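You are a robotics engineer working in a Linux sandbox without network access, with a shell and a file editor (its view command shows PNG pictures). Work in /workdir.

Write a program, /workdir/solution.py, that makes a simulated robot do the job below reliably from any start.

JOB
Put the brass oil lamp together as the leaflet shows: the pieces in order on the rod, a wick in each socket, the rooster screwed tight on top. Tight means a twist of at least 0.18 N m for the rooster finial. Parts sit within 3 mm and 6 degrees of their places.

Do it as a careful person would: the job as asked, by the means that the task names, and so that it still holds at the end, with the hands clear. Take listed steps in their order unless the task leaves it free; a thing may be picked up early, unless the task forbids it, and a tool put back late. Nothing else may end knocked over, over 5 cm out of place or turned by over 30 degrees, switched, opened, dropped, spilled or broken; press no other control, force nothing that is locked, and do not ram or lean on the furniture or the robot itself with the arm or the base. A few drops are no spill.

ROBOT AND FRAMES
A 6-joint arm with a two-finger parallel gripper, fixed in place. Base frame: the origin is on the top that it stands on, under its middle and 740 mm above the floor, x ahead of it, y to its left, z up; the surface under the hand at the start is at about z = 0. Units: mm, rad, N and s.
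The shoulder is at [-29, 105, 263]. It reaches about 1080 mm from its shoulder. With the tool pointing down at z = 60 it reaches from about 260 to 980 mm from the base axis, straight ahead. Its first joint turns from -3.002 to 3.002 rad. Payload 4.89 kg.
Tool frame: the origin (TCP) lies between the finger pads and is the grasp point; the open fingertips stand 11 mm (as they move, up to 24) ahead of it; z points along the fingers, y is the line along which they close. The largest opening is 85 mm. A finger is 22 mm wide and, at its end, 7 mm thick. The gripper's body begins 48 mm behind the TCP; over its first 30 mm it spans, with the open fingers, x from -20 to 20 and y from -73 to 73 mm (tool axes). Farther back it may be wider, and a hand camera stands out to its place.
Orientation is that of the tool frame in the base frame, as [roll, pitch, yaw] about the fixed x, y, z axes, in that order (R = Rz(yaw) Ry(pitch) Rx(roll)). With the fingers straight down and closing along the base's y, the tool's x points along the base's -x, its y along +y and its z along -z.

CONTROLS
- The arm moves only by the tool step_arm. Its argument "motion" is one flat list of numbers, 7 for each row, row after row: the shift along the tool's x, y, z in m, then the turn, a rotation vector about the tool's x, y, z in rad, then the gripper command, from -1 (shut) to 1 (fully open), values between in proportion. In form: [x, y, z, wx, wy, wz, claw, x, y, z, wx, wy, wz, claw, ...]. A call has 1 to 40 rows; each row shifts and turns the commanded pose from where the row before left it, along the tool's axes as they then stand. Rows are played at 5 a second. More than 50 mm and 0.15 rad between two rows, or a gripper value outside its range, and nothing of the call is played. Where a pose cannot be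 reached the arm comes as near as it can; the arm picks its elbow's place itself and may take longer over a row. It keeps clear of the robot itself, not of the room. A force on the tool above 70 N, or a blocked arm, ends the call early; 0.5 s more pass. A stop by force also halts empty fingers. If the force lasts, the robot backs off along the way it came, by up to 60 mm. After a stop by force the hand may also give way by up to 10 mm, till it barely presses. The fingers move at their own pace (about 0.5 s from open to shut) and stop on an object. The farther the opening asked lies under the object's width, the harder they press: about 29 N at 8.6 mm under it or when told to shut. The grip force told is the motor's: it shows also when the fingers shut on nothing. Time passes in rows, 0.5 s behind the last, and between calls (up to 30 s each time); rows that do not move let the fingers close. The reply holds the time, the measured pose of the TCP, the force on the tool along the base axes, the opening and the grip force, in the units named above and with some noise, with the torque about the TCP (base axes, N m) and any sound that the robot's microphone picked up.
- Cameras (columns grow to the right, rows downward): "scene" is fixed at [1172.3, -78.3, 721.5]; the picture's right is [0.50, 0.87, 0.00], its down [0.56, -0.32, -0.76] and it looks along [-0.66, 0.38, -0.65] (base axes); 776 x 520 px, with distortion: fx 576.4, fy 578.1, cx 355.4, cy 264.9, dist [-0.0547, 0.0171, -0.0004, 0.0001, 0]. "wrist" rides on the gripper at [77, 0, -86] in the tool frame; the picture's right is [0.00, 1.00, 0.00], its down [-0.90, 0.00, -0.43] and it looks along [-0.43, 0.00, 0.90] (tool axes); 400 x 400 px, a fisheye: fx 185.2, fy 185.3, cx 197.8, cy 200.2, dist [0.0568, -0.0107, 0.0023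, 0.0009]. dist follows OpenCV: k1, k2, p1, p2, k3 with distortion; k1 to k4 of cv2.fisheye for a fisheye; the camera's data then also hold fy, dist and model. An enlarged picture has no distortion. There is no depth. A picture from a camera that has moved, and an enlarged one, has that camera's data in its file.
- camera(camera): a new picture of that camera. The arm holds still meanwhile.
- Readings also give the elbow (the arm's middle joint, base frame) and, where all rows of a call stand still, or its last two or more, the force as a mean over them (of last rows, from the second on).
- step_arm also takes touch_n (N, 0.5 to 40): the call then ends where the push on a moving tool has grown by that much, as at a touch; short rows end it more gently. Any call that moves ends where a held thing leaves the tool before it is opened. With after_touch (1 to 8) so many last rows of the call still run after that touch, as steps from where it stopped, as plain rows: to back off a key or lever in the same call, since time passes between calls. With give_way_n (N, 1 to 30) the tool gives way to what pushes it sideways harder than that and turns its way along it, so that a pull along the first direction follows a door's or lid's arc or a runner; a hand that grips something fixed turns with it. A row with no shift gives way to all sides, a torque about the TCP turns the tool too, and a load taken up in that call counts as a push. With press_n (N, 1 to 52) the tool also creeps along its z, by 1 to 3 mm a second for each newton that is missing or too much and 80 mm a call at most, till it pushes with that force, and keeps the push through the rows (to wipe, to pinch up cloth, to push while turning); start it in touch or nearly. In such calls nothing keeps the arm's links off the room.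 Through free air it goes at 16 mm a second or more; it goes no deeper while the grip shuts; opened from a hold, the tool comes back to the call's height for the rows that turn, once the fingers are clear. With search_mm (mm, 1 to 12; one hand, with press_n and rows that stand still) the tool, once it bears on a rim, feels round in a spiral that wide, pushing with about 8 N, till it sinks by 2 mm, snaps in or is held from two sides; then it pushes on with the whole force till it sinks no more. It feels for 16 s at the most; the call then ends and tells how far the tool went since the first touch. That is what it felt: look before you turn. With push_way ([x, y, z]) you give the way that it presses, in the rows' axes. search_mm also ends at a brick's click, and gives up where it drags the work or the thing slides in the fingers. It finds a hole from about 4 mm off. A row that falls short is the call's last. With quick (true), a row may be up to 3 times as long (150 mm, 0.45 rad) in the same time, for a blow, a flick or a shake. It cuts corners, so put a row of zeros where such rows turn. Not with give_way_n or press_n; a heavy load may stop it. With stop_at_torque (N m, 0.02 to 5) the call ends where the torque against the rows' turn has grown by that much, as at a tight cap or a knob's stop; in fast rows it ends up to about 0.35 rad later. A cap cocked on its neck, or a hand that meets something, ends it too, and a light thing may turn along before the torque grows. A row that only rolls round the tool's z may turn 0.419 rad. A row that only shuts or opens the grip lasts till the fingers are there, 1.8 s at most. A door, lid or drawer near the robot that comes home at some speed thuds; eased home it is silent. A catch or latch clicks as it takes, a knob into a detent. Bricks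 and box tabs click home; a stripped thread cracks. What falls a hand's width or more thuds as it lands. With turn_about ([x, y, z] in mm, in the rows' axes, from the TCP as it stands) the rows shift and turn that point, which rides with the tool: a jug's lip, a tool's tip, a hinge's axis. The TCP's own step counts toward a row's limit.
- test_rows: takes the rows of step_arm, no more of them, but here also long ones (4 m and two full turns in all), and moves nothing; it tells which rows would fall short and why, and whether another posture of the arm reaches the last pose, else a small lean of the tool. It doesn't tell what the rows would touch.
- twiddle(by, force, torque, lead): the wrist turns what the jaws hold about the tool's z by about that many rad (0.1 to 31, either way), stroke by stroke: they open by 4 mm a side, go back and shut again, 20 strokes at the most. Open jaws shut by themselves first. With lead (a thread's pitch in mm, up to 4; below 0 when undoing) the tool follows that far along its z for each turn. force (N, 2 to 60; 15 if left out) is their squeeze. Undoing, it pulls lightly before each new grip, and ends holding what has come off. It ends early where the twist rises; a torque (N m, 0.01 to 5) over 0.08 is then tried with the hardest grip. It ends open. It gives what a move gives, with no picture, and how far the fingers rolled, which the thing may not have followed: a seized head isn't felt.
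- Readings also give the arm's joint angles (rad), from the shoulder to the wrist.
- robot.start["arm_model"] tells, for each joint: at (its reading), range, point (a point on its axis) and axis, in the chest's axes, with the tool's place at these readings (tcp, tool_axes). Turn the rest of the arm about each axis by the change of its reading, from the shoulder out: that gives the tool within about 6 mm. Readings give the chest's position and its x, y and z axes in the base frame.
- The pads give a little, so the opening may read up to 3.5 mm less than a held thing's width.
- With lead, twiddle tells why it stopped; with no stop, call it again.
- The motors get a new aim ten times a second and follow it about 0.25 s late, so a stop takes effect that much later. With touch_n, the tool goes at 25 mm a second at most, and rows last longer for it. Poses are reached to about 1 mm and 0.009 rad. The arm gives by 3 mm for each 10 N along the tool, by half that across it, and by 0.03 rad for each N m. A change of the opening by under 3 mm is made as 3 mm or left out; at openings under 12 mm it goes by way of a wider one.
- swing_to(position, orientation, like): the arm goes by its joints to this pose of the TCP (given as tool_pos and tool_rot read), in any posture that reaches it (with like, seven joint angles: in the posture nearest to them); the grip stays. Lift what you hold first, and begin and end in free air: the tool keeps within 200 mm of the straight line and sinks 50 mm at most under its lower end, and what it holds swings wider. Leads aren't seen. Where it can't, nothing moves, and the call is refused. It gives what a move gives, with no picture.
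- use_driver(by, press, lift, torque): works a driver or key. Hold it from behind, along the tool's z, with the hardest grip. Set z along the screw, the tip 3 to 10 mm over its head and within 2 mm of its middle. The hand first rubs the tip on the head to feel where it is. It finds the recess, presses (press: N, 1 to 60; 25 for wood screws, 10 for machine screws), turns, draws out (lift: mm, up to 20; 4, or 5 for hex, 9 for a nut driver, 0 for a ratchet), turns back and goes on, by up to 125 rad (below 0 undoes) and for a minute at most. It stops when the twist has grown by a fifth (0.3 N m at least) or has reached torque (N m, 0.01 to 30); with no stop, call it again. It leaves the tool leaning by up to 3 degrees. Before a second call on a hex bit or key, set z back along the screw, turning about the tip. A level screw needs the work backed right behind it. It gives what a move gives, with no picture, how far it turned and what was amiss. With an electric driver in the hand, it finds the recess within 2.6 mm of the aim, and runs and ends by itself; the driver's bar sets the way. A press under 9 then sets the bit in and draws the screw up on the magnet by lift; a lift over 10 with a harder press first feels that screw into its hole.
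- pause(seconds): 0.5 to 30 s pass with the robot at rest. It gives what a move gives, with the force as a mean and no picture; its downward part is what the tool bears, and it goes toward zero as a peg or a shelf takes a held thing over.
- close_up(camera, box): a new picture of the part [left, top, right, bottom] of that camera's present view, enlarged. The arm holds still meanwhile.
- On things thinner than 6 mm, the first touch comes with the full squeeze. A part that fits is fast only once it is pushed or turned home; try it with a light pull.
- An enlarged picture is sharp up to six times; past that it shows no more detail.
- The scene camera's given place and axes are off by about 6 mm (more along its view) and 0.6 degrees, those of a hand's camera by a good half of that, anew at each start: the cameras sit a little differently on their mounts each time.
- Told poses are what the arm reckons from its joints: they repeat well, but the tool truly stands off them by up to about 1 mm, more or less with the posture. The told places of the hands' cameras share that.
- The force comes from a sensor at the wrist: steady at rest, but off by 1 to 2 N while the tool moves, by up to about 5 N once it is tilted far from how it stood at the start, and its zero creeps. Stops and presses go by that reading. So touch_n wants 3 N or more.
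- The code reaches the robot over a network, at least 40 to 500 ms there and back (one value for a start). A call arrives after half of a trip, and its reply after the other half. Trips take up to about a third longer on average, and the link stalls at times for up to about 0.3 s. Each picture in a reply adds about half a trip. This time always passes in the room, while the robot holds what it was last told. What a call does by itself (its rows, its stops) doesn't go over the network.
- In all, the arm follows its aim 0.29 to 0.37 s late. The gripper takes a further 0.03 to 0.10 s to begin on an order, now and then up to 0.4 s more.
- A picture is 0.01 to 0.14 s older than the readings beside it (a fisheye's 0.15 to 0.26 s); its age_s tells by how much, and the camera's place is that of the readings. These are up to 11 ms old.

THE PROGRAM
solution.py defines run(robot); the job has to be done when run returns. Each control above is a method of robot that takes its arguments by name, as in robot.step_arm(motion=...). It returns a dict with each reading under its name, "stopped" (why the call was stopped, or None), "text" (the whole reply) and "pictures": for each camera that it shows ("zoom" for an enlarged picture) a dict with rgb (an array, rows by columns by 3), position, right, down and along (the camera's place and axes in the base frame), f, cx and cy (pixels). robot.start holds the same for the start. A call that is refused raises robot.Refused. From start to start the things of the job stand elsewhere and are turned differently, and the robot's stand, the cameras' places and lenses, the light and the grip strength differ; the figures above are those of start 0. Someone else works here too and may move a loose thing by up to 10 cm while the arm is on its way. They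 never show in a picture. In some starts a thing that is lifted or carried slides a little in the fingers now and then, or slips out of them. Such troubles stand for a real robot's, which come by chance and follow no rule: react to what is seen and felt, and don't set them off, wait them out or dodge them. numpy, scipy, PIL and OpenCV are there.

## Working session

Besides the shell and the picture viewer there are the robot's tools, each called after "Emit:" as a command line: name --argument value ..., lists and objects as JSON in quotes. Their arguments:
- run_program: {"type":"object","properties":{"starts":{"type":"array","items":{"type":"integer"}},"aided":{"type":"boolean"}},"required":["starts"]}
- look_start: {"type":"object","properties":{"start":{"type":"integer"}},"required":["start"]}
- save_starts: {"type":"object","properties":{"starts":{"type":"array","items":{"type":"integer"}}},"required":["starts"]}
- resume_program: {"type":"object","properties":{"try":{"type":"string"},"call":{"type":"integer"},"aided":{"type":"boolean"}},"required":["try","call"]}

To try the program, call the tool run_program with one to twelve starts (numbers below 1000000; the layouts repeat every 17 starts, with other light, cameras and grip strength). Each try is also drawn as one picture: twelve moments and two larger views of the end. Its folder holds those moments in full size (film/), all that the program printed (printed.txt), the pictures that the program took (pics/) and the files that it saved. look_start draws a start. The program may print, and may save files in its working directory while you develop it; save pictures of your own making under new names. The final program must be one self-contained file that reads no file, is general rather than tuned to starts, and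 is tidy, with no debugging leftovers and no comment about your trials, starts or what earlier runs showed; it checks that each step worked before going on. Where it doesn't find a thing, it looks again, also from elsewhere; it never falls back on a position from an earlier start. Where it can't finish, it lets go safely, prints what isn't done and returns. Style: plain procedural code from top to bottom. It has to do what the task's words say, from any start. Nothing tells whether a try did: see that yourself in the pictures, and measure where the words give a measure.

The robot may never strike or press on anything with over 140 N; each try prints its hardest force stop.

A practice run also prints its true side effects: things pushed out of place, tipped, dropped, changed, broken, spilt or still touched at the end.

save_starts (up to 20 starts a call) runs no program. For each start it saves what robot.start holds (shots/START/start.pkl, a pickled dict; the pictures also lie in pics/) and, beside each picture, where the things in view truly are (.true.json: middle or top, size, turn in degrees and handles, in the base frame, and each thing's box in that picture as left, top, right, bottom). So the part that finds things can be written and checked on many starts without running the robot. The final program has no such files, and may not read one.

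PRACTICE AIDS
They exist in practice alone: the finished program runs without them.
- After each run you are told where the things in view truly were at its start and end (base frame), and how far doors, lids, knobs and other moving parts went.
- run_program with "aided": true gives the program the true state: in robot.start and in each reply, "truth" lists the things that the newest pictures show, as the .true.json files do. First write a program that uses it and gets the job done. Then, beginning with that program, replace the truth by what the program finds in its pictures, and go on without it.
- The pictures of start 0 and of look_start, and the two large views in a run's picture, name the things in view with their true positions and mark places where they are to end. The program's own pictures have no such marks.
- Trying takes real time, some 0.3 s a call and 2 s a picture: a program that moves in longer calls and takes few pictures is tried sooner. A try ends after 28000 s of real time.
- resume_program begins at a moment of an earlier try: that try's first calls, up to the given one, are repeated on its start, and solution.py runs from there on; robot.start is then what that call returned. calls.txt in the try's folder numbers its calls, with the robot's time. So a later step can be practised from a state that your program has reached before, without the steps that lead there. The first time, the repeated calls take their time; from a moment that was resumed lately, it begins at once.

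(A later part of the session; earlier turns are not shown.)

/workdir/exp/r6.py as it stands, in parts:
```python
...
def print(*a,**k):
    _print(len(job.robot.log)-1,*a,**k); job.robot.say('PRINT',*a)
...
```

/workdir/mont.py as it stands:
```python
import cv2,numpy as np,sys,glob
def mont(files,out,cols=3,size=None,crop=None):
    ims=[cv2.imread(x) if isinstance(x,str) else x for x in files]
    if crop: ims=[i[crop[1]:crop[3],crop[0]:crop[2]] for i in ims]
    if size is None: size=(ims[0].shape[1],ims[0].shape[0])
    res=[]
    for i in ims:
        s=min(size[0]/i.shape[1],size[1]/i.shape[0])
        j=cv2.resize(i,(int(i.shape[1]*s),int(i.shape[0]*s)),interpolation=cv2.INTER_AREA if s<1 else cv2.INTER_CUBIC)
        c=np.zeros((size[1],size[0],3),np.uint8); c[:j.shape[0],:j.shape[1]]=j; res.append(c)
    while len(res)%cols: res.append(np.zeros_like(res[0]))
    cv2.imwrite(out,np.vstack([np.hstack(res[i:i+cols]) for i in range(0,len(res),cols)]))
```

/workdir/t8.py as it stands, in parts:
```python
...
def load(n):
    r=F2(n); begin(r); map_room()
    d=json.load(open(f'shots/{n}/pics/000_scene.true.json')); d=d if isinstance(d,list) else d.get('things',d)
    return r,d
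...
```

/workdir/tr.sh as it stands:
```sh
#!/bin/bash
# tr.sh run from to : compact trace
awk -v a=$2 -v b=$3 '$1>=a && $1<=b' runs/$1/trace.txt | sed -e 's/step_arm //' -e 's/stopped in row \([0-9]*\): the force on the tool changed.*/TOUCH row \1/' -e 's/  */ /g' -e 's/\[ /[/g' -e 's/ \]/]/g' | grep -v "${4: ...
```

```bash
cd /workdir && ./tr.sh 022_start10 380 620 ZZZ 200 | cut -c1-200 | head -330
```

```text
380 fit check_place<locate_dish large dish [771.23 -176.23 100.85] d [0.98 0.47 -0.15] turn [0. 0. 0.2] share 0.71
380 fit check_place<locate_dish large dish [770.97 -176.23 100.93] d [0.72 0.46 -0.07] turn [0. 0. 3.2] share 0.41
380 fit check_place<locate_dish large dish [771.05 -176.17 100.92] d [0.79 0.53 -0.08] turn [0. 0. -3.1] share 0.41
380 fit check_place<locate_dish large dish [770.84 -176.19 100.95] d [0.59 0.5 -0.05] turn [0. 0. 1.8] share 0.31
380 fit check_place<locate_dish large dish [770.84 -176.02 100.97] d [0.59 0.67 -0.03] turn [0. 0. 0.4] share 0.3
380 CHECKPOINT mount cone bead
381 travel<inspect t 662.3 n 23 [794.7 -64.9 146.7] err [-0.5 0.4 0.2] F [0.5 -1. 1.2] T [0.28 -0.04 -0.02] w 52.4 
382 rec wrist cone bead [792.5 -70.9 9.3] 0.74
383 travel<grasp t 664.0 n 3 [793.9 -64.1 146.7] err [-1. 0.2 0.3] F [0.4 -1. 1.8] T [0.24 -0.06 0.02] w 52.4 
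384 grasp<pick_up t 668.6 n 5 [793.9 -64.1 61.6] err [-1. 0.2 0.2] F [0.2 -0.8 1.7] T [0.24 -0.02 -0.04] w 52.4 
385 settle<grasp t 670.5 n 3 [793.8 -63.9 42.5] err [-1.1 0.4 0.1] F [-0.1 -0.6 1.5] T [0.24 -0.1 0.04] w 52.4 
386 settle<grasp t 672.1 n 3 [795.1 -64.9 33.4] err [-0.9 -0.1 -0.2] F [-0.2 -0.7 1.8] T [0.21 -0.09 0.01] w 52.4 
387 settle<grasp t 673.4 n 3 [795. -63.8 28.7] err [-1. 0.3 -0.3] F [0. -0.8 1.9] T [0.21 -0.08 0.02] w 52.4 
388 settle<grasp t 674.8 n 3 [795. -64. 26.6] err [-1. 0.6 -0.1] F [-0.3 -0.7 2.] T [0.23 -0.1 0.04] w 52.4 
389 fit check_place<grasp cone bead [792.79 -71.95 -0.05] d [0.3 -1.03 -0.01] turn [0. 0. 0.] share 0.83
390 grasp<pick_up t 676.4 n 3 [795.1 -65.5 26.7] err [-1.1 0.5 0.2] F [-0.3 -0.6 2.] T [0.24 -0.1 0.03] w 52.4 
391 grip<grasp t 678.4 n 2 [795.2 -65.4 26.8] err [-1. 0.6 0.3] F [-0.2 -0.7 2.] T [0.24 -0.09 0.01] w 36.1 
392 grasp<pick_up t 680.2 n 5 [794.1 -65.1 48.1] err [-1.1 0.2 -0.3] F [0.2 -1. 0.] T [0.19 0.02 -0.07] w 36.1 
393 fit check_held<grasp cone bead [791.81 -72.24 21.] d [0.1 -0.06 0.07] turn [0. 0. 0.] share 0.73
393 fit check_held<grasp cone bead [791.74 -72.5 20.94] d [0.03 -0.33 0.02] turn [-0.3 -0.2 -0.9] share 0.76
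393 fit check_held<grasp cone bead [791.73 -72.5 20.94] d [0.03 -0.33 0.02] turn [-0.3 -0.2 -0.6] share 0.76
394 travel<thread_on t 685.7 n 22 [762.3 -175.3 308.6] err [-0.4 0.7 0.9] F [-0.1 0.5 0.6] T [0.01 0.16 0.] w 36.1 
395 fit check_held<thread_on cone bead [769.23 -175.45 281.75] d [-0.03 -0.01 -0.09] turn [0. 0. 0.] share 0.79
395 fit check_held<thread_on cone bead [769.36 -175.44 281.74] d [0.1 -0. -0.1] turn [0.1 -0.1 -0.5] share 0.79
395 fit check_held<thread_on cone bead [769.36 -175.44 281.74] d [0.1 -0. -0.1] turn [0.1 -0.2 -3.] share 0.77
396 locate_rod<thread_on t 687.6 n 5 [762.5 -207. 278.3] err [-0.3 1. 0.5] F [0.2 0.4 0.5] T [-0.07 0.16 -0.02] w 36.1 
398 locate_rod<thread_on t 689.8 n 6 [762.7 -144. 278.] err [-0.1 0. 0.2] F [-0.1 0.3 -0.] T [0.03 0.07 0.03] w 36.1 
400 fit check_held<thread_on cone bead [769.01 -144. 251.2] d [-0. 0.01 -0.01] turn [0. 0. 0.] share 0.78
400 fit check_held<thread_on cone bead [769.14 -144. 251.19] d [0.14 0.01 -0.02] turn [-0. -0.2 1.7] share 0.78
400 fit check_held<thread_on cone bead [769.17 -144. 251.19] d [0.16 0.01 -0.02] turn [0.1 -0.2 -2.9] share 0.74
401 settle<thread_on t 692.7 n 3 [763. -176.5 285.1] err [-0.2 0.4 0.3] F [-0.1 0.5 0.5] T [-0.06 0.15 -0.04] w 36.1 
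402 settle<thread_on t 694.2 n 3 [762.7 -176.6 276.1] err [-0.8 0.6 0.4] F [0. 0.5 0.6] T [-0.05 0.1 -0.03] w 36.1 
403 settle<thread_on t 695.6 n 3 [764. -177.3 271.3] err [-0.1 0.1 0.6] F [0. 0.1 0.6] T [-0.05 0.13 -0.01] w 36.1 
404 settle<thread_on t 697.0 n 3 [763. -176.5 269.] err [-0.3 0.5 0.8] F [-0.2 0.3 0.6] T [-0.04 0.12 -0.02] w 36.1 
405 thread_on<mount t 699.6 n 9 [763.8 -176.6 255.3] err [0.2 0.7 1.3] F [0.2 -0. 1.] T [-0.04 0.2 -0.01] w 36.1 
406 lower<set_on_stack t 701.3 n 5 [763.9 -176.7 242.6] err [0.2 0.7 1.6] F [-0.2 0. 0.8] T [0. 0.16 0.01] w 36.1 
407 lower<set_on_stack t 703.9 n 9 [763.3 -177. 236.] err [-0.4 0.4 3.] F [0. 1.1 5.4] T [0.05 0.11 0.03] w 36.1 
408 grip<let_go t 705.7 n 2 [763.3 -176.9 236.] err [-0.4 0.5 3.] F [-0.1 0.3 1.7] T [-0.02 0.11 0.01] w 48.0 
409 let_go<lower t 707.7 n 6 [736.1 -176.2 272.4] err [0.4 0.8 0.9] F [-0.3 0.4 1.3] T [-0.05 0.08 -0.02] w 48.4 
410 fit check_place<seen_on_rod cone bead [770.47 -176.48 209.27] d [0.4 0.28 0.27] turn [0. 0. 0.] share 0.67
410 share seen_on_rod<set_on_stack brass 1.0
410 CHECKPOINT start_rooster 
411 travel<inspect t 714.2 n 26 [876.3 219.3 146.3] err [-1.7 0.8 -0.8] F [-0.2 0.2 1.6] T [0.02 -0.02 0.] w 42.5 
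412 rec wrist rooster [879.4 217.8 12.7] 0.65
413 travel<grasp t 716.0 n 3 [876.8 217.9 146.7] err [-1.6 0.7 -0.4] F [-0.2 -0.3 0.6] T [0.06 -0.08 -0.01] w 42.5 
414 grasp<pick_up t 720.6 n 5 [876.3 217.8 62.] err [-2.1 0.6 -0.1] F [0.2 0.2 0.9] T [-0.03 0.01 0.02] w 42.0 
415 settle<grasp t 722.5 n 3 [876.1 217.8 43.2] err [-2.3 0.6 0.1] F [-0.2 -0.1 0.6] T [0.02 -0.03 0.01] w 42.0 
416 settle<grasp t 724.0 n 3 [878.9 217.2 33.8] err [-1.8 0.6 -0.4] F [0. -0.1 0.6] T [0.08 -0.01 0.] w 42.0 
417 settle<grasp t 725.4 n 3 [878. 217.8 29.8] err [-2.2 1.2 -0.] F [0.4 -0. 0.7] T [0.01 0.05 -0.01] w 42.0 
418 settle<grasp t 726.8 n 3 [878.2 216.3 26.5] err [-2.4 0.3 -0.6] F [0.4 0.2 1.2] T [0. 0.05 0.02] w 42.0 
419 fit check_place<grasp rooster [863.57 215.01 15.17] d [0.16 -1.23 -0.08] turn [-0. 0. 0.4] share 0.6
420 grasp<pick_up t 728.3 n 3 [878.2 216.4 26.5] err [-2.7 0.8 -1.2] F [0.4 0.2 1.3] T [0. -0.02 0.02] w 42.0 
421 grip<grasp t 729.7 n 2 [878.5 216.4 27.2] err [-2.4 0.8 -0.5] F [0.3 0.1 1.2] T [-0.03 0. 0.02] w 26.0 
422 grasp<pick_up t 731.5 n 5 [876.2 216.5 48.8] err [-2.3 0.6 -0.3] F [0. -0. -1.1] T [0.01 0.08 -0.01] w 26.0 
423 fit check_held<grasp rooster [861.63 215.64 37.41] d [-0.09 0.02 -0.03] turn [0. 0. 0.] share 0.35
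423 fit check_held<grasp rooster [861.91 215.73 36.47] d [0.2 0.11 -0.97] turn [2.5 0.1 -0.7] share 0.5
423 fit check_held<grasp rooster [861.91 215.73 36.47] d [0.2 0.1 -0.97] turn [2.5 0.1 -0.7] share 0.51
423 fit check_held<grasp rooster [860.17 215.38 39.42] d [-0.91 -0.2 6.55] turn [-1.8 18.2 -1.7] share 0.25
423 fit check_held<grasp rooster [861.92 215.73 36.44] d [0.75 0.14 1.25] turn [1.8 11.5 -0.4] share 0.5
423 fit check_held<grasp rooster [861.9 215.73 36.49] d [-0.79 0.04 -3.05] turn [3.1 -11.3 -0.9] share 0.49
423 fit check_held<grasp rooster [863.32 215.58 44.31] d [-0.75 -0.19 2.91] turn [3.4 3.6 1.] share 0.28
423 fit check_held<grasp rooster [861.92 215.73 36.42] d [0.21 0.11 2.98] turn [2.5 0.1 -0.7] share 0.5
423 fit check_held<grasp rooster [861.96 215.68 36.36] d [0.24 0.05 6.92] turn [6. 0.3 -0.7] share 0.51
423 fit check_held<grasp rooster [863.47 216.13 33.79] d [1.76 0.51 8.35] turn [5.8 3.8 -0.1] share 0.33
424 travel<put_down t 737.9 n 25 [558.3 -199.3 100.1] err [-0.3 -0.4 1.2] F [-0.2 0.2 -1.4] T [-0.06 -0.08 -0.01] w 26.0 
425 put_down<pick_up t 739.5 n 4 [557.7 -199.1 64.9] err [-0.9 -0.2 1.] F [0.2 0.4 -1.1] T [-0.07 -0.05 0.01] w 26.0 
426 put_down<pick_up t 741.5 n 5 [557.7 -199.2 41.7] err [-0.9 -0.3 0.8] F [0. 0.3 -1.1] T [-0.06 -0.01 0.] w 26.0 
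427 put_down<pick_up t 744.9 n 19 [557.7 -199.6 26.9] err [-0.9 -0.7 10.] F [0.7 -0.1 0.3] T [-0.03 0.01 0.01] w 26.0 TOUCH row 14
428 grip<let_go t 746.3 n 2 [557.7 -199.6 26.8] err [0. 0. -0.1] F [0.1 0.2 0.2] T [-0.05 0.01 0.01] w 38.1 
429 let_go<put_down t 748.2 n 6 [563.2 -208.1 70.3] err [-0. 0.6 -0.2] F [-0.3 0.6 0.2] T [-0.08 -0.03 -0.01] w 38.1 
430 travel<inspect t 755.0 n 30 [564.5 -207.7 148.2] err [0.3 1.1 0.1] F [-1.1 0.2 0.7] T [-0.05 -0.1 -0.08] w 42.0 
431 rec wrist rooster [559.4 -201.8 12.7] 0.67
432 travel<grasp t 756.7 n 3 [564.1 -209.8 148.8] err [0.4 0.5 0.] F [-1. 0.4 0.5] T [-0.12 -0.15 -0.11] w 42.0 
433 grasp<pick_up t 761.3 n 5 [564.1 -209.5 63.5] err [0.4 0.8 -0.3] F [-1. 0.4 0.7] T [-0.12 -0.14 -0.08] w 42.0 
434 settle<grasp t 763.2 n 3 [563.9 -209.4 45.3] err [0.2 0.9 0.5] F [-0.6 0.3 0.3] T [-0.1 -0.09 -0.07] w 42.0 
435 settle<grasp t 764.8 n 3 [563.3 -210.2 35.5] err [-0.3 1. 0.] F [-0.6 0.6 0.6] T [-0.15 -0.09 -0.02] w 42.0 
436 settle<grasp t 766.1 n 3 [564.2 -210.8 31.2] err [0.1 0.5 0.] F [-0.8 0.6 0.5] T [-0.13 -0.08 -0.03] w 42.0 
437 settle<grasp t 767.5 n 3 [563.3 -210.1 29.] err [-0.4 0.6 0.3] F [-0.8 0.6 0.3] T [-0.1 -0.06 -0.05] w 42.0 
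438 fit check_place<grasp rooster [550.41 -187.74 15.15] d [-0.45 0.41 -0.1] turn [-0. -0. 0.3] share 0.54
439 grip<grasp t 769.0 n 2 [563.3 -210.1 29.1] err [-0.4 0.6 0.4] F [-0.7 0.6 0.6] T [-0.12 -0.13 -0.08] w 26.0 
440 grasp<pick_up t 770.8 n 5 [562.9 -209. 50.5] err [-0.4 0.9 -0.3] F [-0.6 0.6 -1.] T [-0.1 -0.07 -0.05] w 25.5 
441 fit check_held<grasp rooster [549.15 -187.19 36.73] d [-0.12 -0.05 0.1] turn [0. 0. 0.] share 0.23
441 fit check_held<grasp rooster [548.93 -186.52 36.94] d [-0.34 0.62 0.31] turn [3.5 -0.1 -1.5] share 0.64
441 fit check_held<grasp rooster [548.46 -186.16 34.46] d [-0.82 0.98 -2.17] turn [1.2 -2.1 -1.2] share 0.44
441 fit check_held<grasp rooster [548.52 -185.98 37.24] d [-0.89 1.4 -5.77] turn [-10.8 -13.6 -3.2] share 0.4
441 fit check_held<grasp rooster [548.89 -186.42 36.96] d [-0.29 0.55 -2.87] turn [-6.4 -5.6 -1.6] share 0.65
441 fit check_held<grasp rooster [551.44 -191.22 33.23] d [1.76 -3.38 -0.3] turn [-0.2 -1.5 0.3] share 0.25
441 fit check_held<grasp rooster [552.1 -192.35 31.48] d [1.7 -3.29 0.84] turn [-0.5 0.9 -0.3] share 0.22
441 fit check_held<grasp rooster [548.45 -186.18 34.45] d [-0.82 0.96 1.82] turn [1.2 -2.1 -1.2] share 0.45
441 fit check_held<grasp rooster [549.86 -188.42 34.07] d [0.59 -1.29 5.44] turn [4.3 2.9 0.9] share 0.2
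441 fit check_held<grasp rooster [548.4 -185.57 23.14] d [-0.87 1.56 -1.49] turn [0.4 -0.8 0.] share 0.09
442 travel<put_down t 778.4 n 32 [569.8 -215.8 94.7] err [0.1 0.5 -0.3] F [-1.2 1. -0.6] T [-0.13 -0.12 -0.13] w 25.5 
443 put_down<pick_up t 779.7 n 3 [569. -215.3 60.2] err [-0.7 1. 0.2] F [-1.3 0.5 -1.] T [-0.24 -0.12 -0.05] w 25.5 
444 fit check_held<put_down rooster [559.99 -198.86 35.98] d [-0.32 1.03 0.36] turn [0. 0. 0.] share 0.47
444 fit check_held<put_down rooster [559.59 -198.52 35.67] d [-0.72 1.37 0.05] turn [0.2 0.3 0.3] share 0.5
444 fit check_held<put_down rooster [558.55 -196.63 35.79] d [-1.76 3.26 0.16] turn [2.7 1.7 1.2] share 0.41
444 fit check_held<put_down rooster [564.49 -206.49 34.7] d [0.84 -0.85 -0.25] turn [2.8 3.4 0.2] share 0.13
444 fit check_held<put_down rooster [559.67 -198.56 35.67] d [-2.3 4.18 0.72] turn [10.1 6. 0.2] share 0.47
444 fit check_held<put_down rooster [558.5 -196.54 38.05] d [-0.26 0.68 1.11] turn [1.2 0.5 -1.3] share 0.21
444 fit check_held<put_down rooster [557.68 -195.24 36.84] d [0.31 -0.43 -2.] turn [-0.6 0.1 0.9] share 0.19
444 fit check_held<put_down rooster [558.51 -196.59 35.67] d [-1.8 3.3 4.04] turn [2.7 1.7 1.3] share 0.42
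444 fit check_held<put_down rooster [557. -194.43 23.25] d [-3.31 5.46 -4.37] turn [4.9 2.7 -2.] share 0.17
444 fit check_held<put_down rooster [558.19 -195.91 22.07] d [-2.12 3.98 -1.55] turn [3.6 2.1 -1.9] share 0.23
445 put_down<pick_up t 782.2 n 5 [569.8 -216.2 35.2] err [-0.4 1.4 -0.2] F [-1.5 0.4 -0.2] T [-0.23 -0.17 -0.14] w 25.5 
446 put_down<pick_up t 785.0 n 18 [569.6 -216.1 23.3] err [-0.6 1.5 11.9] F [-1.4 0.7 2.1] T [-0.25 -0.17 -0.11] w 25.5 TOUCH row 11
447 grip<let_go t 786.4 n 2 [569.6 -216.1 23.3] err [0. 0. 0.] F [-1.3 0.7 1.5] T [-0.27 -0.16 -0.11] w 38.1 
448 let_go<put_down t 788.4 n 6 [589.3 -249. 45.4] err [-0.1 0.9 -0.1] F [-1.4 0.6 0.7] T [-0.15 -0.12 -0.15] w 38.1 
449 travel<inspect t 793.2 n 20 [560.2 -198.3 167.7] err [0.7 0.1 0.] F [0.2 0.1 0.3] T [0.01 0.05 -0.01] w 26.0 
450 rec wrist rooster [559. -199.1 16.3] 0.54
451 travel<grasp t 794.8 n 3 [558.7 -198.6 167.5] err [0.1 0.8 0.] F [0.1 0.1 0.6] T [-0.07 -0.02 0.] w 26.0 
452 grasp<pick_up t 799.4 n 5 [558.8 -198.5 82.6] err [0.2 0.9 0.1] F [0. 0. 1.3] T [0.01 0. 0.] w 26.0 
453 settle<grasp t 801.3 n 3 [559. -198.8 63.6] err [0.4 0.6 0.1] F [0.1 -0.2 0.8] T [0.04 -0.02 0.] w 26.0 
454 settle<grasp t 802.9 n 3 [558.2 -199.7 54.7] err [-0. 0.1 0.2] F [-0.1 -0.2 0.4] T [0.07 -0.03 0.] w 26.0 
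455 settle<grasp t 804.2 n 3 [558.6 -199.6 49.6] err [0. -0.1 -0.1] F [0.1 0.2 0.8] T [-0.05 0.01 0.02] w 26.0 
456 settle<grasp t 805.6 n 3 [558.4 -199.5 47.3] err [-0.1 -0.2 -0.2] F [0.2 0.1 0.6] T [-0.08 0.03 0.] w 26.0 
457 fit check_place<grasp rooster [559.46 -199.3 0.01] d [0.87 0.1 0.02] turn [0. 0. 1.] share 0.56
458 grasp<pick_up t 807.1 n 3 [558.8 -198.7 47.4] err [-0.7 0.4 -0.3] F [-0. 0. 0.7] T [-0.01 0.02 0.] w 26.0 
459 grip<grasp t 808.5 n 2 [559.6 -199.1 47.9] err [0.1 0. 0.2] F [-0.2 -0. 0.6] T [-0.03 -0.04 -0.02] w 9.9 
460 grasp<pick_up t 810.3 n 5 [558.9 -198.8 69.6] err [-0.6 0.5 0.1] F [-0.1 0. -1.] T [-0.05 0.03 -0.01] w 9.9 
461 fit check_held<grasp rooster [558.76 -199.16 22.03] d [-0.3 -0.21 -0.22] turn [0. 0. 0.] share 0.53
461 fit check_held<grasp rooster [557.76 -199.63 23.45] d [-1.3 -0.68 1.19] turn [-1.7 3. -0.] share 0.58
461 fit check_held<grasp rooster [559.32 -198.62 21.58] d [0.26 0.33 -0.67] turn [2.8 -3.7 -1.1] share 0.53
462 travel<start_rooster t 814.9 n 18 [771.4 -174. 327.8] err [1. 2.4 -0.8] F [-0.3 0.1 -0.7] T [0. -0.07 -0.01] w 9.9 
463 fit check_held<start_rooster rooster [771.01 -174.51 280.42] d [0.01 -0.04 -0.02] turn [0. 0. 0.] share 0.45
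463 fit check_held<start_rooster rooster [771.74 -175.52 282.3] d [0.74 -1.06 1.86] turn [-2.3 -1.9 -0.4] share 0.53
463 fit check_held<start_rooster rooster [770.56 -174.24 280.49] d [-0.43 0.23 0.05] turn [3.8 3.9 -1.3] share 0.48
463 fit check_held<start_rooster rooster [768.55 -171.05 286.72] d [5.57 -5.95 3.83] turn [-2.6 -3.3 0.6] share 0.35
463 fit check_held<start_rooster rooster [769.66 -173.13 283.57] d [2.75 -3.44 2.53] turn [0.4 1. -2.2] share 0.34
463 fit check_held<start_rooster rooster [775.95 -180.21 280.] d [0.87 -0.97 -1.09] turn [1.3 0.9 -0.4] share 0.51
463 fit check_held<start_rooster rooster [779.06 -184.28 282.29] d [0.07 -0.47 -0.69] turn [5.3 4.7 -0.3] share 0.59
463 fit check_held<start_rooster rooster [770.42 -174.08 279.94] d [-0.58 0.39 3.5] turn [3.2 3.3 -1.1] share 0.46
463 fit check_held<start_rooster rooster [774.22 -177.09 278.85] d [3.23 -2.63 6.41] turn [2.4 1.5 -1.3] share 0.35
463 fit check_held<start_rooster rooster [773.7 -176.49 276.65] d [2.71 -2.03 8.21] turn [6.7 5.4 -0.6] share 0.18
464 locate_cone<start_rooster t 817.0 n 5 [795.3 -153.4 307.9] err [0.1 2.4 -0.6] F [-0.7 0.8 -0.6] T [-0.12 -0.02 0.02] w 9.9 
465 fit check_place<seen_on_rod cone bead [770.69 -177.84 208.94] d [0.23 -1.35 -0.06] turn [0. 0. 0.] share 0.58
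465 share seen_on_rod<locate_cone brass 1.0
466 locate_cone<start_rooster t 819.4 n 7 [747.2 -194.8 307.8] err [0.9 2.3 -0.7] F [-0.4 0.2 -1.1] T [-0.03 -0.08 0.] w 9.9 
467 fit check_place<seen_on_rod cone bead [771.02 -177.24 209.16] d [0.55 -0.76 0.16] turn [0. 0. 0.] share 0.59
467 share seen_on_rod<locate_cone brass 1.0
468 settle<start_rooster t 822.0 n 3 [772.1 -175.3 307.8] err [1. 2.2 -0.7] F [-0.6 -0. -1.1] T [0. -0.09 -0.02] w 9.9 
< truncated lines 141-186 >
...5] turn [-0.3 -0. 0.2] share 0.52
505 fit check_held<start_rooster rooster [769.88 -177.92 282.] d [-0.14 -0.08 -0.19] turn [-0.2 0. 0.2] share 0.53
506 locate_cone<start_rooster t 923.6 n 5 [794.9 -157.1 310.4] err [-0.4 -0.6 1.6] F [-0.4 0.4 -1.2] T [-0.09 -0.1 -0.01] w 9.9 
507 fit check_place<seen_on_rod cone bead [770.94 -177.84 209.29] d [0.09 -0.42 0.29] turn [0. 0. 0.] share 0.61
507 share seen_on_rod<locate_cone brass 1.0
508 locate_cone<start_rooster t 925.8 n 6 [745.1 -197.6 309.7] err [-1.3 0.2 0.9] F [-0.3 0.4 -1.5] T [-0.08 0.01 0.] w 9.9 
509 fit check_place<seen_on_rod cone bead [771.12 -177.19 209.14] d [0.27 0.24 0.14] turn [0. 0. 0.] share 0.6
509 share seen_on_rod<locate_cone brass 1.0
510 settle<start_rooster t 928.4 n 3 [768.7 -175.7 309.6] err [-1. 0. 0.8] F [-0.5 0.4 -1.2] T [-0.03 -0.09 -0.02] w 9.9 
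511 settle<start_rooster t 929.9 n 3 [769. -176. 302.] err [-1.4 -0.3 1.1] F [-0.3 0. -0.5] T [-0.08 -0.05 0.] w 9.9 
512 settle<start_rooster t 931.3 n 3 [769.9 -174.8 297.8] err [-0.9 0.6 1.1] F [-0.7 0.3 -0.3] T [-0.09 -0.13 -0.02] w 9.9 
513 settle<start_rooster t 932.6 n 3 [769.8 -176.4 296.3] err [-0.8 0.1 1.5] F [-0.7 0.5 -0.6] T [-0.09 -0.13 -0.02] w 9.9 
514 start_rooster<attempt t 935.8 n 26 [769. -176.6 288.3] err [-1.5 -0.6 16.] F [-0.3 0.7 1.2] T [-0.11 -0.05 -0.01] w 9.9 TOUCH row 13
515 screw<thread_catches t 944.1 n 38 [772.1 -180.9 284.] err [0. 0. -2.] F [0.2 -2. 0.8] T [-0.06 -0.03 0.02] w 9.9 
516 thread_catches<start_rooster t 947.1 n 11 [771.5 -180.1 292.4] err [-0.6 0.8 -1.6] F [0.2 -0.2 -0.4] T [0.04 0.04 0.] w 9.9 
517 start_rooster<attempt t 949.1 n 6 [771.2 -179.6 321.1] err [-0.3 0.5 -1.3] F [-0. -0.4 -0.3] T [0.15 0. -0.01] w 9.9 
517 PRINT Trouble: the rooster does not catch on the thread.
518 recover<attempt t 950.5 n 3 [771.2 -179.7 320.6] err [0. -0.1 -0.5] F [0.2 -0.2 -0.5] T [0.05 0.04 -0.01] w 9.9 
519 travel<put_down t 955.1 n 19 [600.2 -280.5 118.1] err [0.5 -0.5 0.2] F [0.4 0.4 -0.4] T [-0.07 0.14 -0.02] w 9.9 
520 put_down<recover t 956.5 n 3 [599.9 -280.3 82.7] err [0.2 -0.3 -0.2] F [0.1 0. -0.1] T [0.01 0.03 0.02] w 9.9 
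521 fit check_held<put_down rooster [599.66 -280.07 34.84] d [-0.07 0.04 -0.07] turn [0. 0. 0.] share 0.48
521 fit check_held<put_down rooster [600.4 -280.19 34.59] d [0.68 -0.09 -0.32] turn [0.1 -0.1 0.3] share 0.51
521 fit check_held<put_down rooster [601.47 -281.03 31.72] d [1.74 -0.93 -3.19] turn [-1.7 -4.1 0.5] share 0.47
521 fit check_held<put_down rooster [614.15 -285.66 34.19] d [2.19 -1.13 -1.46] turn [-0.1 -1.2 -1.1] share 0.42
521 fit check_held<put_down rooster [604.64 -282.17 31.38] d [-1.25 0.16 -3.25] turn [1. 3.7 0.3] share 0.45
521 fit check_held<put_down rooster [594.52 -278.37 33.19] d [0.76 -0.43 -3.3] turn [-2.6 -6.9 0.5] share 0.47
521 fit check_held<put_down rooster [589.02 -276.07 36.11] d [0.84 -0.14 -3.18] turn [-2.5 -7.3 0.8] share 0.39
521 fit check_held<put_down rooster [597.65 -279.57 32.25] d [-2.08 0.53 1.34] turn [0.1 0.9 0.4] share 0.5
521 fit check_held<put_down rooster [599.13 -280.11 29.02] d [-0.6 -0. 2.11] turn [-1.1 -2.5 0.4] share 0.31
521 fit check_held<put_down rooster [597.67 -279.46 26.36] d [-2.06 0.65 3.46] turn [-0.9 -2.4 0.] share 0.25
522 put_down<recover t 958.9 n 5 [600. -280.4 59.9] err [0.3 -0.4 -0.1] F [0. 0.2 -0.2] T [0. 0.03 0.01] w 9.9 
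523 put_down<recover t 961.5 n 18 [600.3 -280.5 49.6] err [0.6 -0.5 13.6] F [0.4 0.2 1.5] T [0.02 0.04 0.01] w 9.9 TOUCH row 10
524 grip<let_go t 962.8 n 2 [600.2 -280.5 49.5] err [-0.1 0. -0.1] F [0.2 0.1 1.] T [0.05 0.08 0.01] w 21.6 
525 let_go<put_down t 964.8 n 6 [588.7 -277. 92.5] err [0.1 -0.6 -0.3] F [-0. 0.4 0.6] T [0.02 0.04 -0.03] w 21.6 
526 travel<inspect t 966.6 n 5 [599.9 -280.1 169.3] err [-0.2 0.1 0.1] F [-0.6 0.6 0.4] T [-0.02 0.04 0.] w 25.5 
527 rec wrist rooster [613.1 -284.1 16.3] 0.72
528 travel<inspect t 968.3 n 3 [612.5 -284.4 166.7] err [-0.1 -0.5 -0.8] F [-0.4 0.3 0.5] T [-0.02 -0.11 0.01] w 25.5 
529 rec wrist rooster [612.7 -284.5 16.3] 0.69
530 travel<grasp t 970.0 n 3 [612.5 -284.4 166.7] err [0.3 -0.1 -0.8] F [-0.6 0.2 0.5] T [-0.06 -0.07 0.] w 25.5 
531 grasp<pick_up t 974.6 n 5 [612.5 -284.2 82.3] err [0.3 0.1 -0.2] F [0. 0.3 0.8] T [-0.09 0. 0.01] w 25.5 
532 settle<grasp t 976.5 n 3 [612.4 -284.5 63.3] err [0.2 -0.2 -0.2] F [0.2 -0.1 0.5] T [0. 0.03 0.01] w 25.5 
533 settle<grasp t 978.0 n 3 [611.7 -283.8 54.4] err [-0.3 0.3 -0.4] F [0.2 0. 0.8] T [0. 0.02 0.02] w 25.5 
534 settle<grasp t 979.4 n 3 [612.5 -284.4 50.4] err [-0.1 0.2 0.1] F [0.3 0.2 0.8] T [-0.04 -0.05 -0.01] w 25.5 
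535 settle<grasp t 980.7 n 3 [612. -285.3 47.4] err [-0.2 -0.9 -0.] F [-0.1 -0. 0.7] T [-0.05 0.02 0.01] w 25.5 
536 fit check_place<grasp rooster [612.26 -284.55 0.03] d [0.05 -0.29 0.03] turn [0. 0. 0.7] share 0.53
537 grip<grasp t 982.3 n 2 [612. -285.4 47.5] err [-0.2 -1. 0.1] F [-0.2 -0.2 1.1] T [-0.05 -0.03 0.01] w 9.9 
538 grasp<pick_up t 984.1 n 5 [611.7 -285.1 69.2] err [-0.6 -0.5 -0.3] F [-0. 0.3 -0.9] T [0. 0.02 -0.01] w 9.9 
539 fit check_held<grasp rooster [611.89 -285.06 21.58] d [-0.09 0.02 -0.05] turn [0. 0. 0.] share 0.51
539 fit check_held<grasp rooster [611.08 -284.65 22.66] d [-0.9 0.43 1.02] turn [1.1 2.8 -0.8] share 0.56
539 fit check_held<grasp rooster [612.41 -285.22 21.61] d [0.44 -0.14 -0.03] turn [-1.4 -4.6 -0.9] share 0.49
540 travel<start_rooster t 990.1 n 25 [770.5 -177.1 328.] err [-0.2 0.1 -0.5] F [-0.4 0.2 -0.6] T [-0.03 -0.06 0.01] w 9.9 
541 fit check_held<start_rooster rooster [770.46 -177.83 280.66] d [0.03 -0.03 -0.03] turn [0. 0. 0.] share 0.5
541 fit check_held<start_rooster rooster [771.01 -178.58 281.99] d [0.58 -0.78 1.3] turn [-1.8 -1.5 -0.7] share 0.51
541 fit check_held<start_rooster rooster [770.27 -177.7 281.46] d [-0.16 0.1 0.78] turn [4.3 4.2 -1.6] share 0.46
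542 locate_cone<start_rooster t 992.1 n 5 [794.9 -156.9 307.8] err [-0.3 -0.4 -0.7] F [-0.1 0.2 -0.8] T [-0.02 -0.03 0.] w 9.9 
543 fit check_place<seen_on_rod cone bead [770.48 -177.42 209.08] d [-0.56 0.1 0.08] turn [0. 0. 0.] share 0.57
543 share seen_on_rod<locate_cone brass 1.0
544 locate_cone<start_rooster t 994.2 n 6 [746.1 -198. 307.8] err [-0.1 -0.2 -0.7] F [-0.1 -0. -0.4] T [0. 0. 0.01] w 9.9 
545 fit check_place<seen_on_rod cone bead [770.83 -176.95 209.38] d [-0.2 0.57 0.38] turn [0. 0. 0.] share 0.68
545 share seen_on_rod<locate_cone brass 1.0
546 settle<start_rooster t 996.9 n 3 [770. -177. 308.2] err [-0.3 -0.2 -0.3] F [-0.1 0.2 -0.7] T [-0.04 0.01 0.01] w 9.9 
547 settle<start_rooster t 998.3 n 3 [770.5 -177.6 301.6] err [-0.3 -0.9 -0.1] F [-0.2 0.3 -0.5] T [-0.09 -0.06 0.02] w 9.9 
548 settle<start_rooster t 999.7 n 3 [770.3 -176. 297.2] err [-0.2 -0.3 -0.4] F [-0.2 0.2 -0.8] T [0. -0.05 0.01] w 9.9 
549 settle<start_rooster t 1001.1 n 3 [770.7 -176.9 295.5] err [0. -0.3 -0.5] F [-0.3 0.2 -0.4] T [-0.05 -0.02 0.01] w 9.9 
550 start_rooster<attempt t 1004.3 n 24 [771.2 -176.9 283.9] err [1.1 -0.5 9.9] F [2. 1. 0.8] T [0. -0.04 0.] w 9.9 TOUCH row 13
551 screw<thread_catches t 1012.7 n 38 [770.9 -176.7 283.2] err [0.6 -0.7 1.6] F [4.2 -0.5 0.4] T [-0.07 -0.03 0.03] w 9.9 
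552 thread_catches<start_rooster t 1014.7 n 11 [770.8 -176.7 283.2] err [0.5 -0.7 -6.4] F [4.8 -0.9 -2.] T [-0.07 -0.02 0.04] w 9.9 TOUCH row 7
553 grip<release_rooster t 1016.7 n 2 [770.8 -176.8 283.1] err [0. -0.1 -0.1] F [-0.1 0.6 0.5] T [-0.07 -0.01 0.01] w 72.4 
553 CHECKPOINT tighten_rooster 
554 travel<tighten_rooster t 1024.3 n 33 [769.9 -175.3 281.4] err [-0.8 1.9 -0.1] F [-0.1 -0.2 0.2] T [0.04 -0.04 0.01] w 72.4 
555 grip<tighten_rooster t 1026.1 n 2 [771. -176. 281.9] err [0.3 1.2 0.4] F [2.8 -1.1 0.8] T [0.01 -0.1 0.02] w 9.9 
556 screw<tighten_rooster t 1033.9 n 35 [770.4 -177.7 281.3] err [-0.3 -0.5 0.4] F [1.2 -5.8 0.2] T [-0.25 -0.1 0.03] w 9.9 
557 grip<release_rooster t 1035.9 n 2 [770.4 -177.7 281.1] err [-0.3 -0.5 0.2] F [-0.4 -0.2 0.1] T [-0.01 -0.1 0.] w 71.9 
558 travel<tighten_rooster t 1043.5 n 33 [770.2 -175.8 281.9] err [-0.5 1.8 0.4] F [0.3 0.2 0.4] T [-0.05 -0.02 0.02] w 71.9 
559 grip<tighten_rooster t 1045.1 n 2 [770.7 -175.9 282.3] err [-0. 1.7 0.8] F [1.6 0.2 0.9] T [-0.08 -0.05 0.03] w 9.9 
560 screw<tighten_rooster t 1053.3 n 37 [770.2 -177.8 281.5] err [-0.5 -0.2 0.6] F [1.4 -6.3 0.3] T [-0.29 -0.01 0.04] w 9.9 
561 grip<release_rooster t 1055.3 n 2 [770.2 -177.8 281.4] err [-0.5 -0.2 0.5] F [0.1 -0.1 0.3] T [-0.01 -0.03 0.] w 71.9 
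562 travel<tighten_rooster t 1062.9 n 33 [770.5 -175.9 281.9] err [-0.3 2.1 0.4] F [0.2 0.3 0.1] T [-0.08 0.05 0.01] w 71.9 
563 grip<tighten_rooster t 1064.7 n 2 [770.6 -175.9 281.9] err [-0.2 2.1 0.4] F [0.5 0.5 0.7] T [-0.05 0.02 0.01] w 9.9 
564 screw<tighten_rooster t 1072.9 n 37 [770.4 -177.5 281.2] err [-0.4 0.5 0.3] F [-1.2 -5. 0.5] T [-0.38 -0.03 0.05] w 9.9 
565 grip<release_rooster t 1074.9 n 2 [770.3 -177.5 281.] err [-0.5 0.5 0.1] F [-0.2 0.6 0.5] T [-0.08 -0.02 0.03] w 71.9 
566 travel<tighten_rooster t 1082.5 n 33 [769.7 -175.8 282.] err [-1. 2.6 0.5] F [0.3 0.1 0.2] T [-0.01 0.04 0.01] w 71.9 
567 grip<tighten_rooster t 1084.3 n 2 [770.4 -175.7 282.4] err [-0.3 2.7 0.9] F [0.7 0. 0.6] T [-0.03 -0.09 0.01] w 9.9 
568 screw<tighten_rooster t 1092.5 n 37 [770.3 -177.5 281.6] err [-0.4 0.9 0.7] F [0.8 -4.6 0.3] T [-0.05 -0.05 0.03] w 9.9 
569 grip<release_rooster t 1094.5 n 2 [770.3 -177.5 281.4] err [-0.4 0.9 0.5] F [-0.2 -0. 0.2] T [-0.07 0.02 0.01] w 72.8 
570 travel<tighten_rooster t 1102.1 n 33 [769.9 -175.4 282.1] err [-0.9 3.3 0.6] F [0.4 0.1 0.2] T [-0.03 0.03 0.02] w 72.8 
571 grip<tighten_rooster t 1103.9 n 2 [770.4 -175.5 282.3] err [-0.4 3.2 0.8] F [0.2 0.1 0.6] T [-0.01 -0.07 0.01] w 9.9 
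572 screw<tighten_rooster t 1112.1 n 37 [769.9 -177.5 281.5] err [-0.9 1.2 0.6] F [0. -5.1 0.5] T [0. 0.04 0.04] w 9.9 
573 grip<release_rooster t 1114.0 n 2 [769.9 -177.4 281.4] err [-0.9 1.3 0.5] F [0.1 0.1 0.4] T [-0.08 0.06 0.02] w 71.9 
574 travel<tighten_rooster t 1121.7 n 33 [771.5 -177.9 282.1] err [0.8 1.2 0.6] F [0.2 -0. 0.3] T [0. 0. 0.02] w 71.9 
575 grip<tighten_rooster t 1123.5 n 2 [770.2 -177.8 282.] err [-0.5 1.3 0.5] F [-3.7 0.8 1.4] T [-0.05 -0.04 -0.01] w 9.9 
576 screw<tighten_rooster t 1131.6 n 37 [770.8 -175.6 281.6] err [0.1 3.5 0.7] F [-3.1 5.3 1.2] T [-0.17 -0.03 0.02] w 9.9 
577 grip<release_rooster t 1134.0 n 2 [770.8 -175.6 281.5] err [0.1 3.5 0.6] F [-0.3 0.4 0.5] T [-0.07 -0.02 0.] w 71.9 
578 travel<tighten_rooster t 1141.7 n 33 [771.1 -181.1 281.6] err [0.6 -2.4 0.1] F [0.2 0.2 -0.] T [0.03 0.02 0.02] w 71.9 
579 grip<tighten_rooster t 1143.5 n 2 [770.2 -180.9 281.7] err [-0.3 -2.2 0.2] F [-1.9 0.6 0.9] T [0. 0.13 0.02] w 9.9 
580 screw<tighten_rooster t 1151.6 n 37 [771.9 -177.9 282.8] err [1.4 0.8 1.9] F [0.9 8.2 2.7] T [0.36 -0.06 0.03] w 9.9 
581 grip<release_rooster t 1154.2 n 2 [772. -176.3 282.] err [1.5 2.4 1.1] F [0. 1. 0.5] T [-0.02 0. 0.02] w 71.9 
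582 travel<tighten_rooster t 1161.9 n 33 [769.5 -183. 281.4] err [-1.1 -4.8 -0.1] F [0.3 -0.1 0.3] T [-0.07 0. 0.] w 71.9 
583 grip<tighten_rooster t 1163.7 n 2 [770.4 -183.3 281.5] err [-0.2 -5.1 0.] F [2.2 -0.2 0.4] T [-0.11 -0.11 -0.01] w 9.9 
584 screw<tighten_rooster t 1173.1 n 37 [770. -179.7 283.3] err [-0.6 -1.5 2.4] F [2.6 8.4 4.2] T [0.26 -0.22 0.04] w 9.9 
585 grip<release_rooster t 1175.7 n 2 [770.3 -178.4 282.7] err [-0.3 -0.2 1.8] F [0.4 1.1 0.3] T [-0.09 0.01 0.02] w 72.4 
586 travel<tighten_rooster t 1183.4 n 33 [769.3 -182.8 279.6] err [-1.4 -5.2 -1.9] F [0.1 -0.1 0.2] T [0. -0.05 0.02] w 72.4 
587 grip<tighten_rooster t 1185.2 n 2 [770.2 -183. 280.] err [-0.5 -5.4 -1.5] F [1.6 -0.5 0.4] T [-0.01 -0.14 -0.03] w 9.9 
588 screw<tighten_rooster t 1194.6 n 37 [770.5 -179.7 281.4] err [-0.2 -2.1 0.5] F [2.6 7.9 4.2] T [0.28 -0.28 0.05] w 9.9 
589 grip<release_rooster t 1197.1 n 2 [771.3 -178.4 280.7] err [0.6 -0.8 -0.2] F [-0. 1.3 0.8] T [-0.1 0.02 0.01] w 71.9 
590 travel<tighten_rooster t 1204.9 n 33 [768.2 -181.5 280.3] err [-2.7 -4.5 -1.2] F [0.3 -0.1 0.3] T [-0.06 0.01 0.03] w 71.9 
591 grip<tighten_rooster t 1206.4 n 2 [769. -181.6 280.5] err [-1.9 -4.6 -1.] F [1.7 -0.1 0.6] T [-0.01 -0.13 0.04] w 9.9 
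592 screw<tighten_rooster t 1214.6 n 37 [769.5 -178.4 281.4] err [-1.4 -1.4 0.5] F [2.3 7.5 2.3] T [0.25 -0.25 0.04] w 9.9 
593 grip<release_rooster t 1217.2 n 2 [770.2 -176.5 280.7] err [-0.7 0.5 -0.2] F [0.2 0.8 0.5] T [0. 0.03 0.01] w 71.9 
594 travel<tighten_rooster t 1224.9 n 33 [769.3 -181.4 281.3] err [-1.7 -4.9 -0.2] F [0.3 0.2 0.4] T [-0.06 0.02 0.03] w 71.9 
595 grip<tighten_rooster t 1226.5 n 2 [769.2 -181.5 281.4] err [-1.8 -5. -0.1] F [1.3 1.4 0.7] T [-0.06 -0.02 0.03] w 9.9 
596 screw<tighten_rooster t 1235.5 n 37 [768.7 -182.5 280.8] err [-2.3 -6. -0.1] F [-1.3 -2.7 0.] T [0.14 -0.25 0.08] w 9.9 
597 grip<release_rooster t 1237.0 n 2 [769.1 -181.5 281.1] err [-1.9 -5. 0.2] F [-0.4 -0.3 0.1] T [-0.02 -0.02 0.01] w 71.9 
598 travel<tighten_rooster t 1244.8 n 33 [770.8 -176.9 280.9] err [-0.1 -0.2 -0.6] F [0.1 0.2 0.2] T [-0.08 0. 0.03] w 71.9 
599 grip<tighten_rooster t 1246.5 n 2 [769.6 -176.6 281.4] err [-1.3 0.1 -0.1] F [-4.2 1.2 1.] T [-0.12 -0.05 -0.03] w 9.9 
600 screw<tighten_rooster t 1247.9 n 37 [771. -177.1 281.1] err [0.1 -0.4 0.2] F [-0.8 0.7 0.4] T [-0.11 0.01 -0.18] w 9.9 stopped in row 3: the torque grew by the amount asked; the commanded pose is 
601 screw<tighten_rooster t 1249.4 n 4 [771.4 -177.2 281.1] err [0.4 -0.1 0.] F [1.7 -0.2 0.3] T [-0.09 -0.04 0.18] w 9.9 
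602 screw<tighten_rooster t 1251.0 n 4 [771.3 -177.5 281.1] err [0.4 -0.4 0.] F [3.2 -2.6 0.2] T [-0.06 -0.02 0.22] w 9.9 
603 screw<tighten_rooster t 1252.6 n 4 [771.2 -178.1 281.1] err [0.3 -1. 0.] F [3.3 -2.6 0.4] T [-0.04 0. 0.25] w 9.9 
604 screw<tighten_rooster t 1254.1 n 4 [771.1 -178.1 281.1] err [0.2 -1. 0.1] F [0.9 -3.6 0.6] T [-0.06 -0.03 0.26] w 9.9 
605 screw<tighten_rooster t 1255.7 n 4 [770.7 -178. 281.1] err [-0.2 -0.9 0.1] F [0.5 -3.4 0.4] T [0.03 -0.05 0.26] w 9.9 
606 screw<tighten_rooster t 1257.3 n 4 [771.1 -178.4 281.1] err [0.3 -1.3 0.1] F [0.8 -3.6 0.3] T [-0.05 0. 0.29] w 9.9 
607 screw<tighten_rooster t 1258.8 n 4 [770.8 -178.2 281.] err [0. -1.1 -0.] F [0.5 -3.5 0.7] T [0.02 -0.01 0.29] w 10.3 
608 screw<tighten_rooster t 1260.4 n 4 [770.6 -178.3 281.1] err [-0.2 -1.2 0.1] F [-1.2 -2.5 0.8] T [-0.17 0.16 0.3] w 10.3 
609 screw<tighten_rooster t 1262.0 n 4 [770.4 -178.5 281.1] err [-0.3 -1.4 0.1] F [0.6 -4.1 0.7] T [-0.24 0.04 0.3] w 10.3 
610 screw<tighten_rooster t 1263.6 n 4 [770.7 -177.9 281.1] err [-0. -0.9 0.1] F [-1.6 -2.4 0.1] T [-0.01 0. 0.33] w 10.3 
611 grip<release_rooster t 1265.2 n 2 [771.5 -176.9 281.1] err [0.8 0.1 0.1] F [-0.3 -0. 0.2] T [-0.07 0.04 0.02] w 71.9 
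612 tighten_rooster<attempt t 1266.7 n 4 [771.4 -177. 350.7] err [-0.1 -0.1 -0.4] F [-0.5 0.3 0.5] T [-0.09 -0.06 0.01] w 71.9 
612 CHECKPOINT park 
613 travel<park t 1270.3 n 14 [526.7 -435.9 399.] err [-1.7 0.3 -1.] F [-0.2 0.2 0.4] T [-0.08 0.03 0.02] w 71.9 
613 PRINT The lamp is assembled and the rooster is tight.
```

```bash
cd /workdir && cat rp.py && python3 -c "
import pickle,numpy as np
L=pickle.load(open('runs/022_start10/log.pkl','rb'))
last={}
for i,(n,k,o) in enumerate(L):
    for t in o.get('truth',[]) or []:
        nm=t.get('name') or t.get('label')
        if i==0: print(t)
        key=(tuple(np.round(t.get('middle',t.get('top')),0)),round(t.get('turn',0) or 0))
        if ('foot' in nm or 'tall' in nm or 'rod' in nm) and last.get(nm)!=key:
            last[nm]=key; print(i,nm,key)
" | cut -c1-260 | head -80; cat runs/022_start10/printed.txt | tail -30
```

```text
# replay helpers
import pickle,sys,glob
from t3 import *
from mont import mont
np.set_printoptions(precision=2,suppress=True,linewidth=200)
class Log:
    def __init__(s,run,ck=None):
        s.L=pickle.load(open(f'runs/{run}/log.pkl','rb'))
        cks=sorted(glob.glob(f'runs/{run}/ck_*.pkl')); s.d=pickle.load(open(ck or cks[0],'rb'))[0]; vars(job).update(s.d)
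    def pic(s,i):
        k,o=s.L[i][1:]
        for j in range(i,-1,-1):
            if 'tool_pos' in s.L[j][2]: note(s.L[j][2]); break
        pic=dict(o['pictures']['zoom'])
        if k['camera']=='wrist':
            job.axes = Rotation.from_matrix(camera_axes(pic) @ job.told_axes.T).as_matrix()
            job.place = pic['position'] - job.axes @ job.told_place; pic.update(wrist_lens())
        else: pic['position']=pic['position']+job.scene_shift
        return dict(prepared(pic),camera=k['camera'])
def show(pic,kind,place,axes):
    im=np.ascontiguousarray(pic['rgb'][...,::-1]).copy()
    for P,N,b in visible_edges(pic,kind,place,axes):
        for u,v in project(pic,P).round().astype(int): im[v,u]=(255,0,255)
    return im[::-1,::-1] if pic['camera']=='wrist' else im
{'name': 'oil lamp foot', 'centre': [801.0, -205.0, 119.0], 'size': [132.0, 132.0, 239.0], 'yaw': -68.0, 'tilt': 0, 'foot_top_z': [0.0, 239.0]}
36 Trouble: the tall baluster is not between the open fingers.
517 Trouble: the rooster does not catch on the thread.
613 The lamp is assembled and the rooster is tight.AttributeError: 'NoneType' object has no attribute 'rint'

The above exception was the direct cause of the following exception:

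Traceback (most recent call last):
  File "<string>", line 9, in <module>
    key=(tuple(np.round(t.get('middle',t.get('top')),0)),round(t.get('turn',0) or 0))
               ~~~~~~~~^^^^^^^^^^^^^^^^^^^^^^^^^^^^^^^^
TypeError: loop of ufunc does not support argument 0 of type NoneType which has no callable rint method
```

```bash
cd /workdir && cat > tru.py <<'E'
# tru.py run pattern... : changes of the truth over the calls
import pickle,sys,numpy as np
L=pickle.load(open(f'runs/{sys.argv[1]}/log.pkl','rb'))
last={}
for i,(n,k,o) in enumerate(L):
    for t in o.get('truth',[]) or []:
        nm=t['name']
        key=(*t['centre'],t.get('yaw'),t.get('tilt'))
        if any(p in nm for p in sys.argv[2:]) and last.get(nm)!=key:
            last[nm]=key; print(i,nm,*key)
E
python3 tru.py 022_start10 foot; python3 tru.py 022_start10 rooster | tail -32;  python3 tru.py 022_start10 tall | head -8
```

```text
0 oil lamp foot 801.0 -205.0 119.0 -68.0 0
22 oil lamp foot 801.0 -203.0 119.0 -68.0 0
23 oil lamp foot 774.0 -176.0 119.0 -68.0 0
72 oil lamp foot 773.0 -176.0 119.0 -68.0 0
73 oil lamp foot 773.0 -177.0 119.0 -68.0 0
114 oil lamp foot 772.0 -177.0 119.0 -68.0 0
115 oil lamp foot 773.0 -177.0 119.0 -68.0 0
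116 oil lamp foot 772.0 -177.0 119.0 -68.0 0
117 oil lamp foot 771.0 -176.0 119.0 -68.0 0
147 oil lamp foot 771.0 -177.0 119.0 -68.0 0
559 oil lamp foot 770.0 -177.0 119.0 -68.0 0
560 oil lamp foot 770.0 -177.0 119.0 -69.0 0
564 oil lamp foot 770.0 -176.0 119.0 -69.0 0
565 oil lamp foot 770.0 -177.0 119.0 -69.0 0
568 oil lamp foot 770.0 -176.0 119.0 -69.0 0
579 oil lamp foot 771.0 -176.0 119.0 -69.0 0
580 oil lamp foot 771.0 -179.0 121.0 -70.0 1
581 oil lamp foot 772.0 -176.0 119.0 -70.0 0
583 oil lamp foot 771.0 -176.0 119.0 -70.0 0
584 oil lamp foot 771.0 -181.0 122.0 -71.0 2
585 oil lamp foot 773.0 -176.0 119.0 -71.0 0
587 oil lamp foot 771.0 -176.0 119.0 -71.0 0
588 oil lamp foot 770.0 -181.0 122.0 -71.0 2
589 oil lamp foot 771.0 -177.0 119.0 -71.0 0
591 oil lamp foot 770.0 -176.0 119.0 -71.0 0
592 oil lamp foot 769.0 -180.0 121.0 -71.0 1
593 oil lamp foot 770.0 -177.0 119.0 -71.0 0
596 oil lamp foot 767.0 -187.0 119.0 -94.0 0
599 oil lamp foot 768.0 -187.0 119.0 -94.0 0
602 oil lamp foot 767.0 -187.0 119.0 -95.0 0
603 oil lamp foot 766.0 -187.0 119.0 -96.0 0
604 oil lamp foot 765.0 -187.0 119.0 -97.0 0
605 oil lamp foot 764.0 -186.0 119.0 -98.0 0
607 oil lamp foot 763.0 -186.0 119.0 -99.0 0
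608 oil lamp foot 763.0 -185.0 119.0 -100.0 0
609 oil lamp foot 762.0 -185.0 119.0 -101.0 0
610 oil lamp foot 762.0 -184.0 119.0 -102.0 0
549 rooster finial 769.0 -176.0 280.0 -50.0 0
550 rooster finial 770.0 -175.0 268.0 -50.0 0
551 rooster finial 770.0 -178.0 268.0 70.0 0
556 rooster finial 771.0 -175.0 267.0 -99.0 0
560 rooster finial 770.0 -178.0 266.0 81.0 0
564 rooster finial 770.0 -175.0 266.0 -99.0 0
568 rooster finial 770.0 -178.0 265.0 81.0 0
572 rooster finial 770.0 -175.0 265.0 -99.0 0
576 rooster finial 770.0 -178.0 264.0 81.0 0
580 rooster finial 771.0 -181.0 265.0 -99.0 1
581 rooster finial 772.0 -175.0 263.0 -99.0 0
583 rooster finial 772.0 -175.0 263.0 -100.0 0
584 rooster finial 769.0 -188.0 265.0 81.0 2
585 rooster finial 773.0 -178.0 263.0 80.0 0
587 rooster finial 771.0 -178.0 263.0 80.0 0
588 rooster finial 769.0 -185.0 264.0 -99.0 2
589 rooster finial 771.0 -175.0 262.0 -99.0 0
591 rooster finial 770.0 -175.0 262.0 -99.0 0
592 rooster finial 768.0 -185.0 263.0 81.0 1
593 rooster finial 769.0 -178.0 261.0 81.0 0
596 rooster finial 768.0 -185.0 261.0 -99.0 0
600 rooster finial 768.0 -185.0 261.0 -108.0 0
601 rooster finial 768.0 -185.0 261.0 -110.0 0
602 rooster finial 768.0 -186.0 261.0 -114.0 0
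603 rooster finial 767.0 -186.0 261.0 -118.0 0
604 rooster finial 766.0 -186.0 261.0 -122.0 0
605 rooster finial 765.0 -185.0 261.0 -126.0 0
606 rooster finial 765.0 -185.0 261.0 -130.0 0
607 rooster finial 764.0 -185.0 261.0 -133.0 0
608 rooster finial 764.0 -184.0 261.0 -137.0 0
609 rooster finial 763.0 -184.0 261.0 -141.0 0
610 rooster finial 763.0 -183.0 261.0 -145.0 0
0 tall baluster 816.0 64.0 24.0 178.0 0
33 tall baluster 866.0 84.0 24.0 180.0 0
57 tall baluster 866.0 84.0 24.0 179.0 0
58 tall baluster 867.0 83.0 46.0 179.0 0
60 tall baluster 776.0 -176.0 304.0 169.0 1
62 tall baluster 771.0 -207.0 274.0 169.0 1
64 tall baluster 782.0 -144.0 275.0 169.0 1
66 tall baluster 782.0 -144.0 274.0 169.0 1
```

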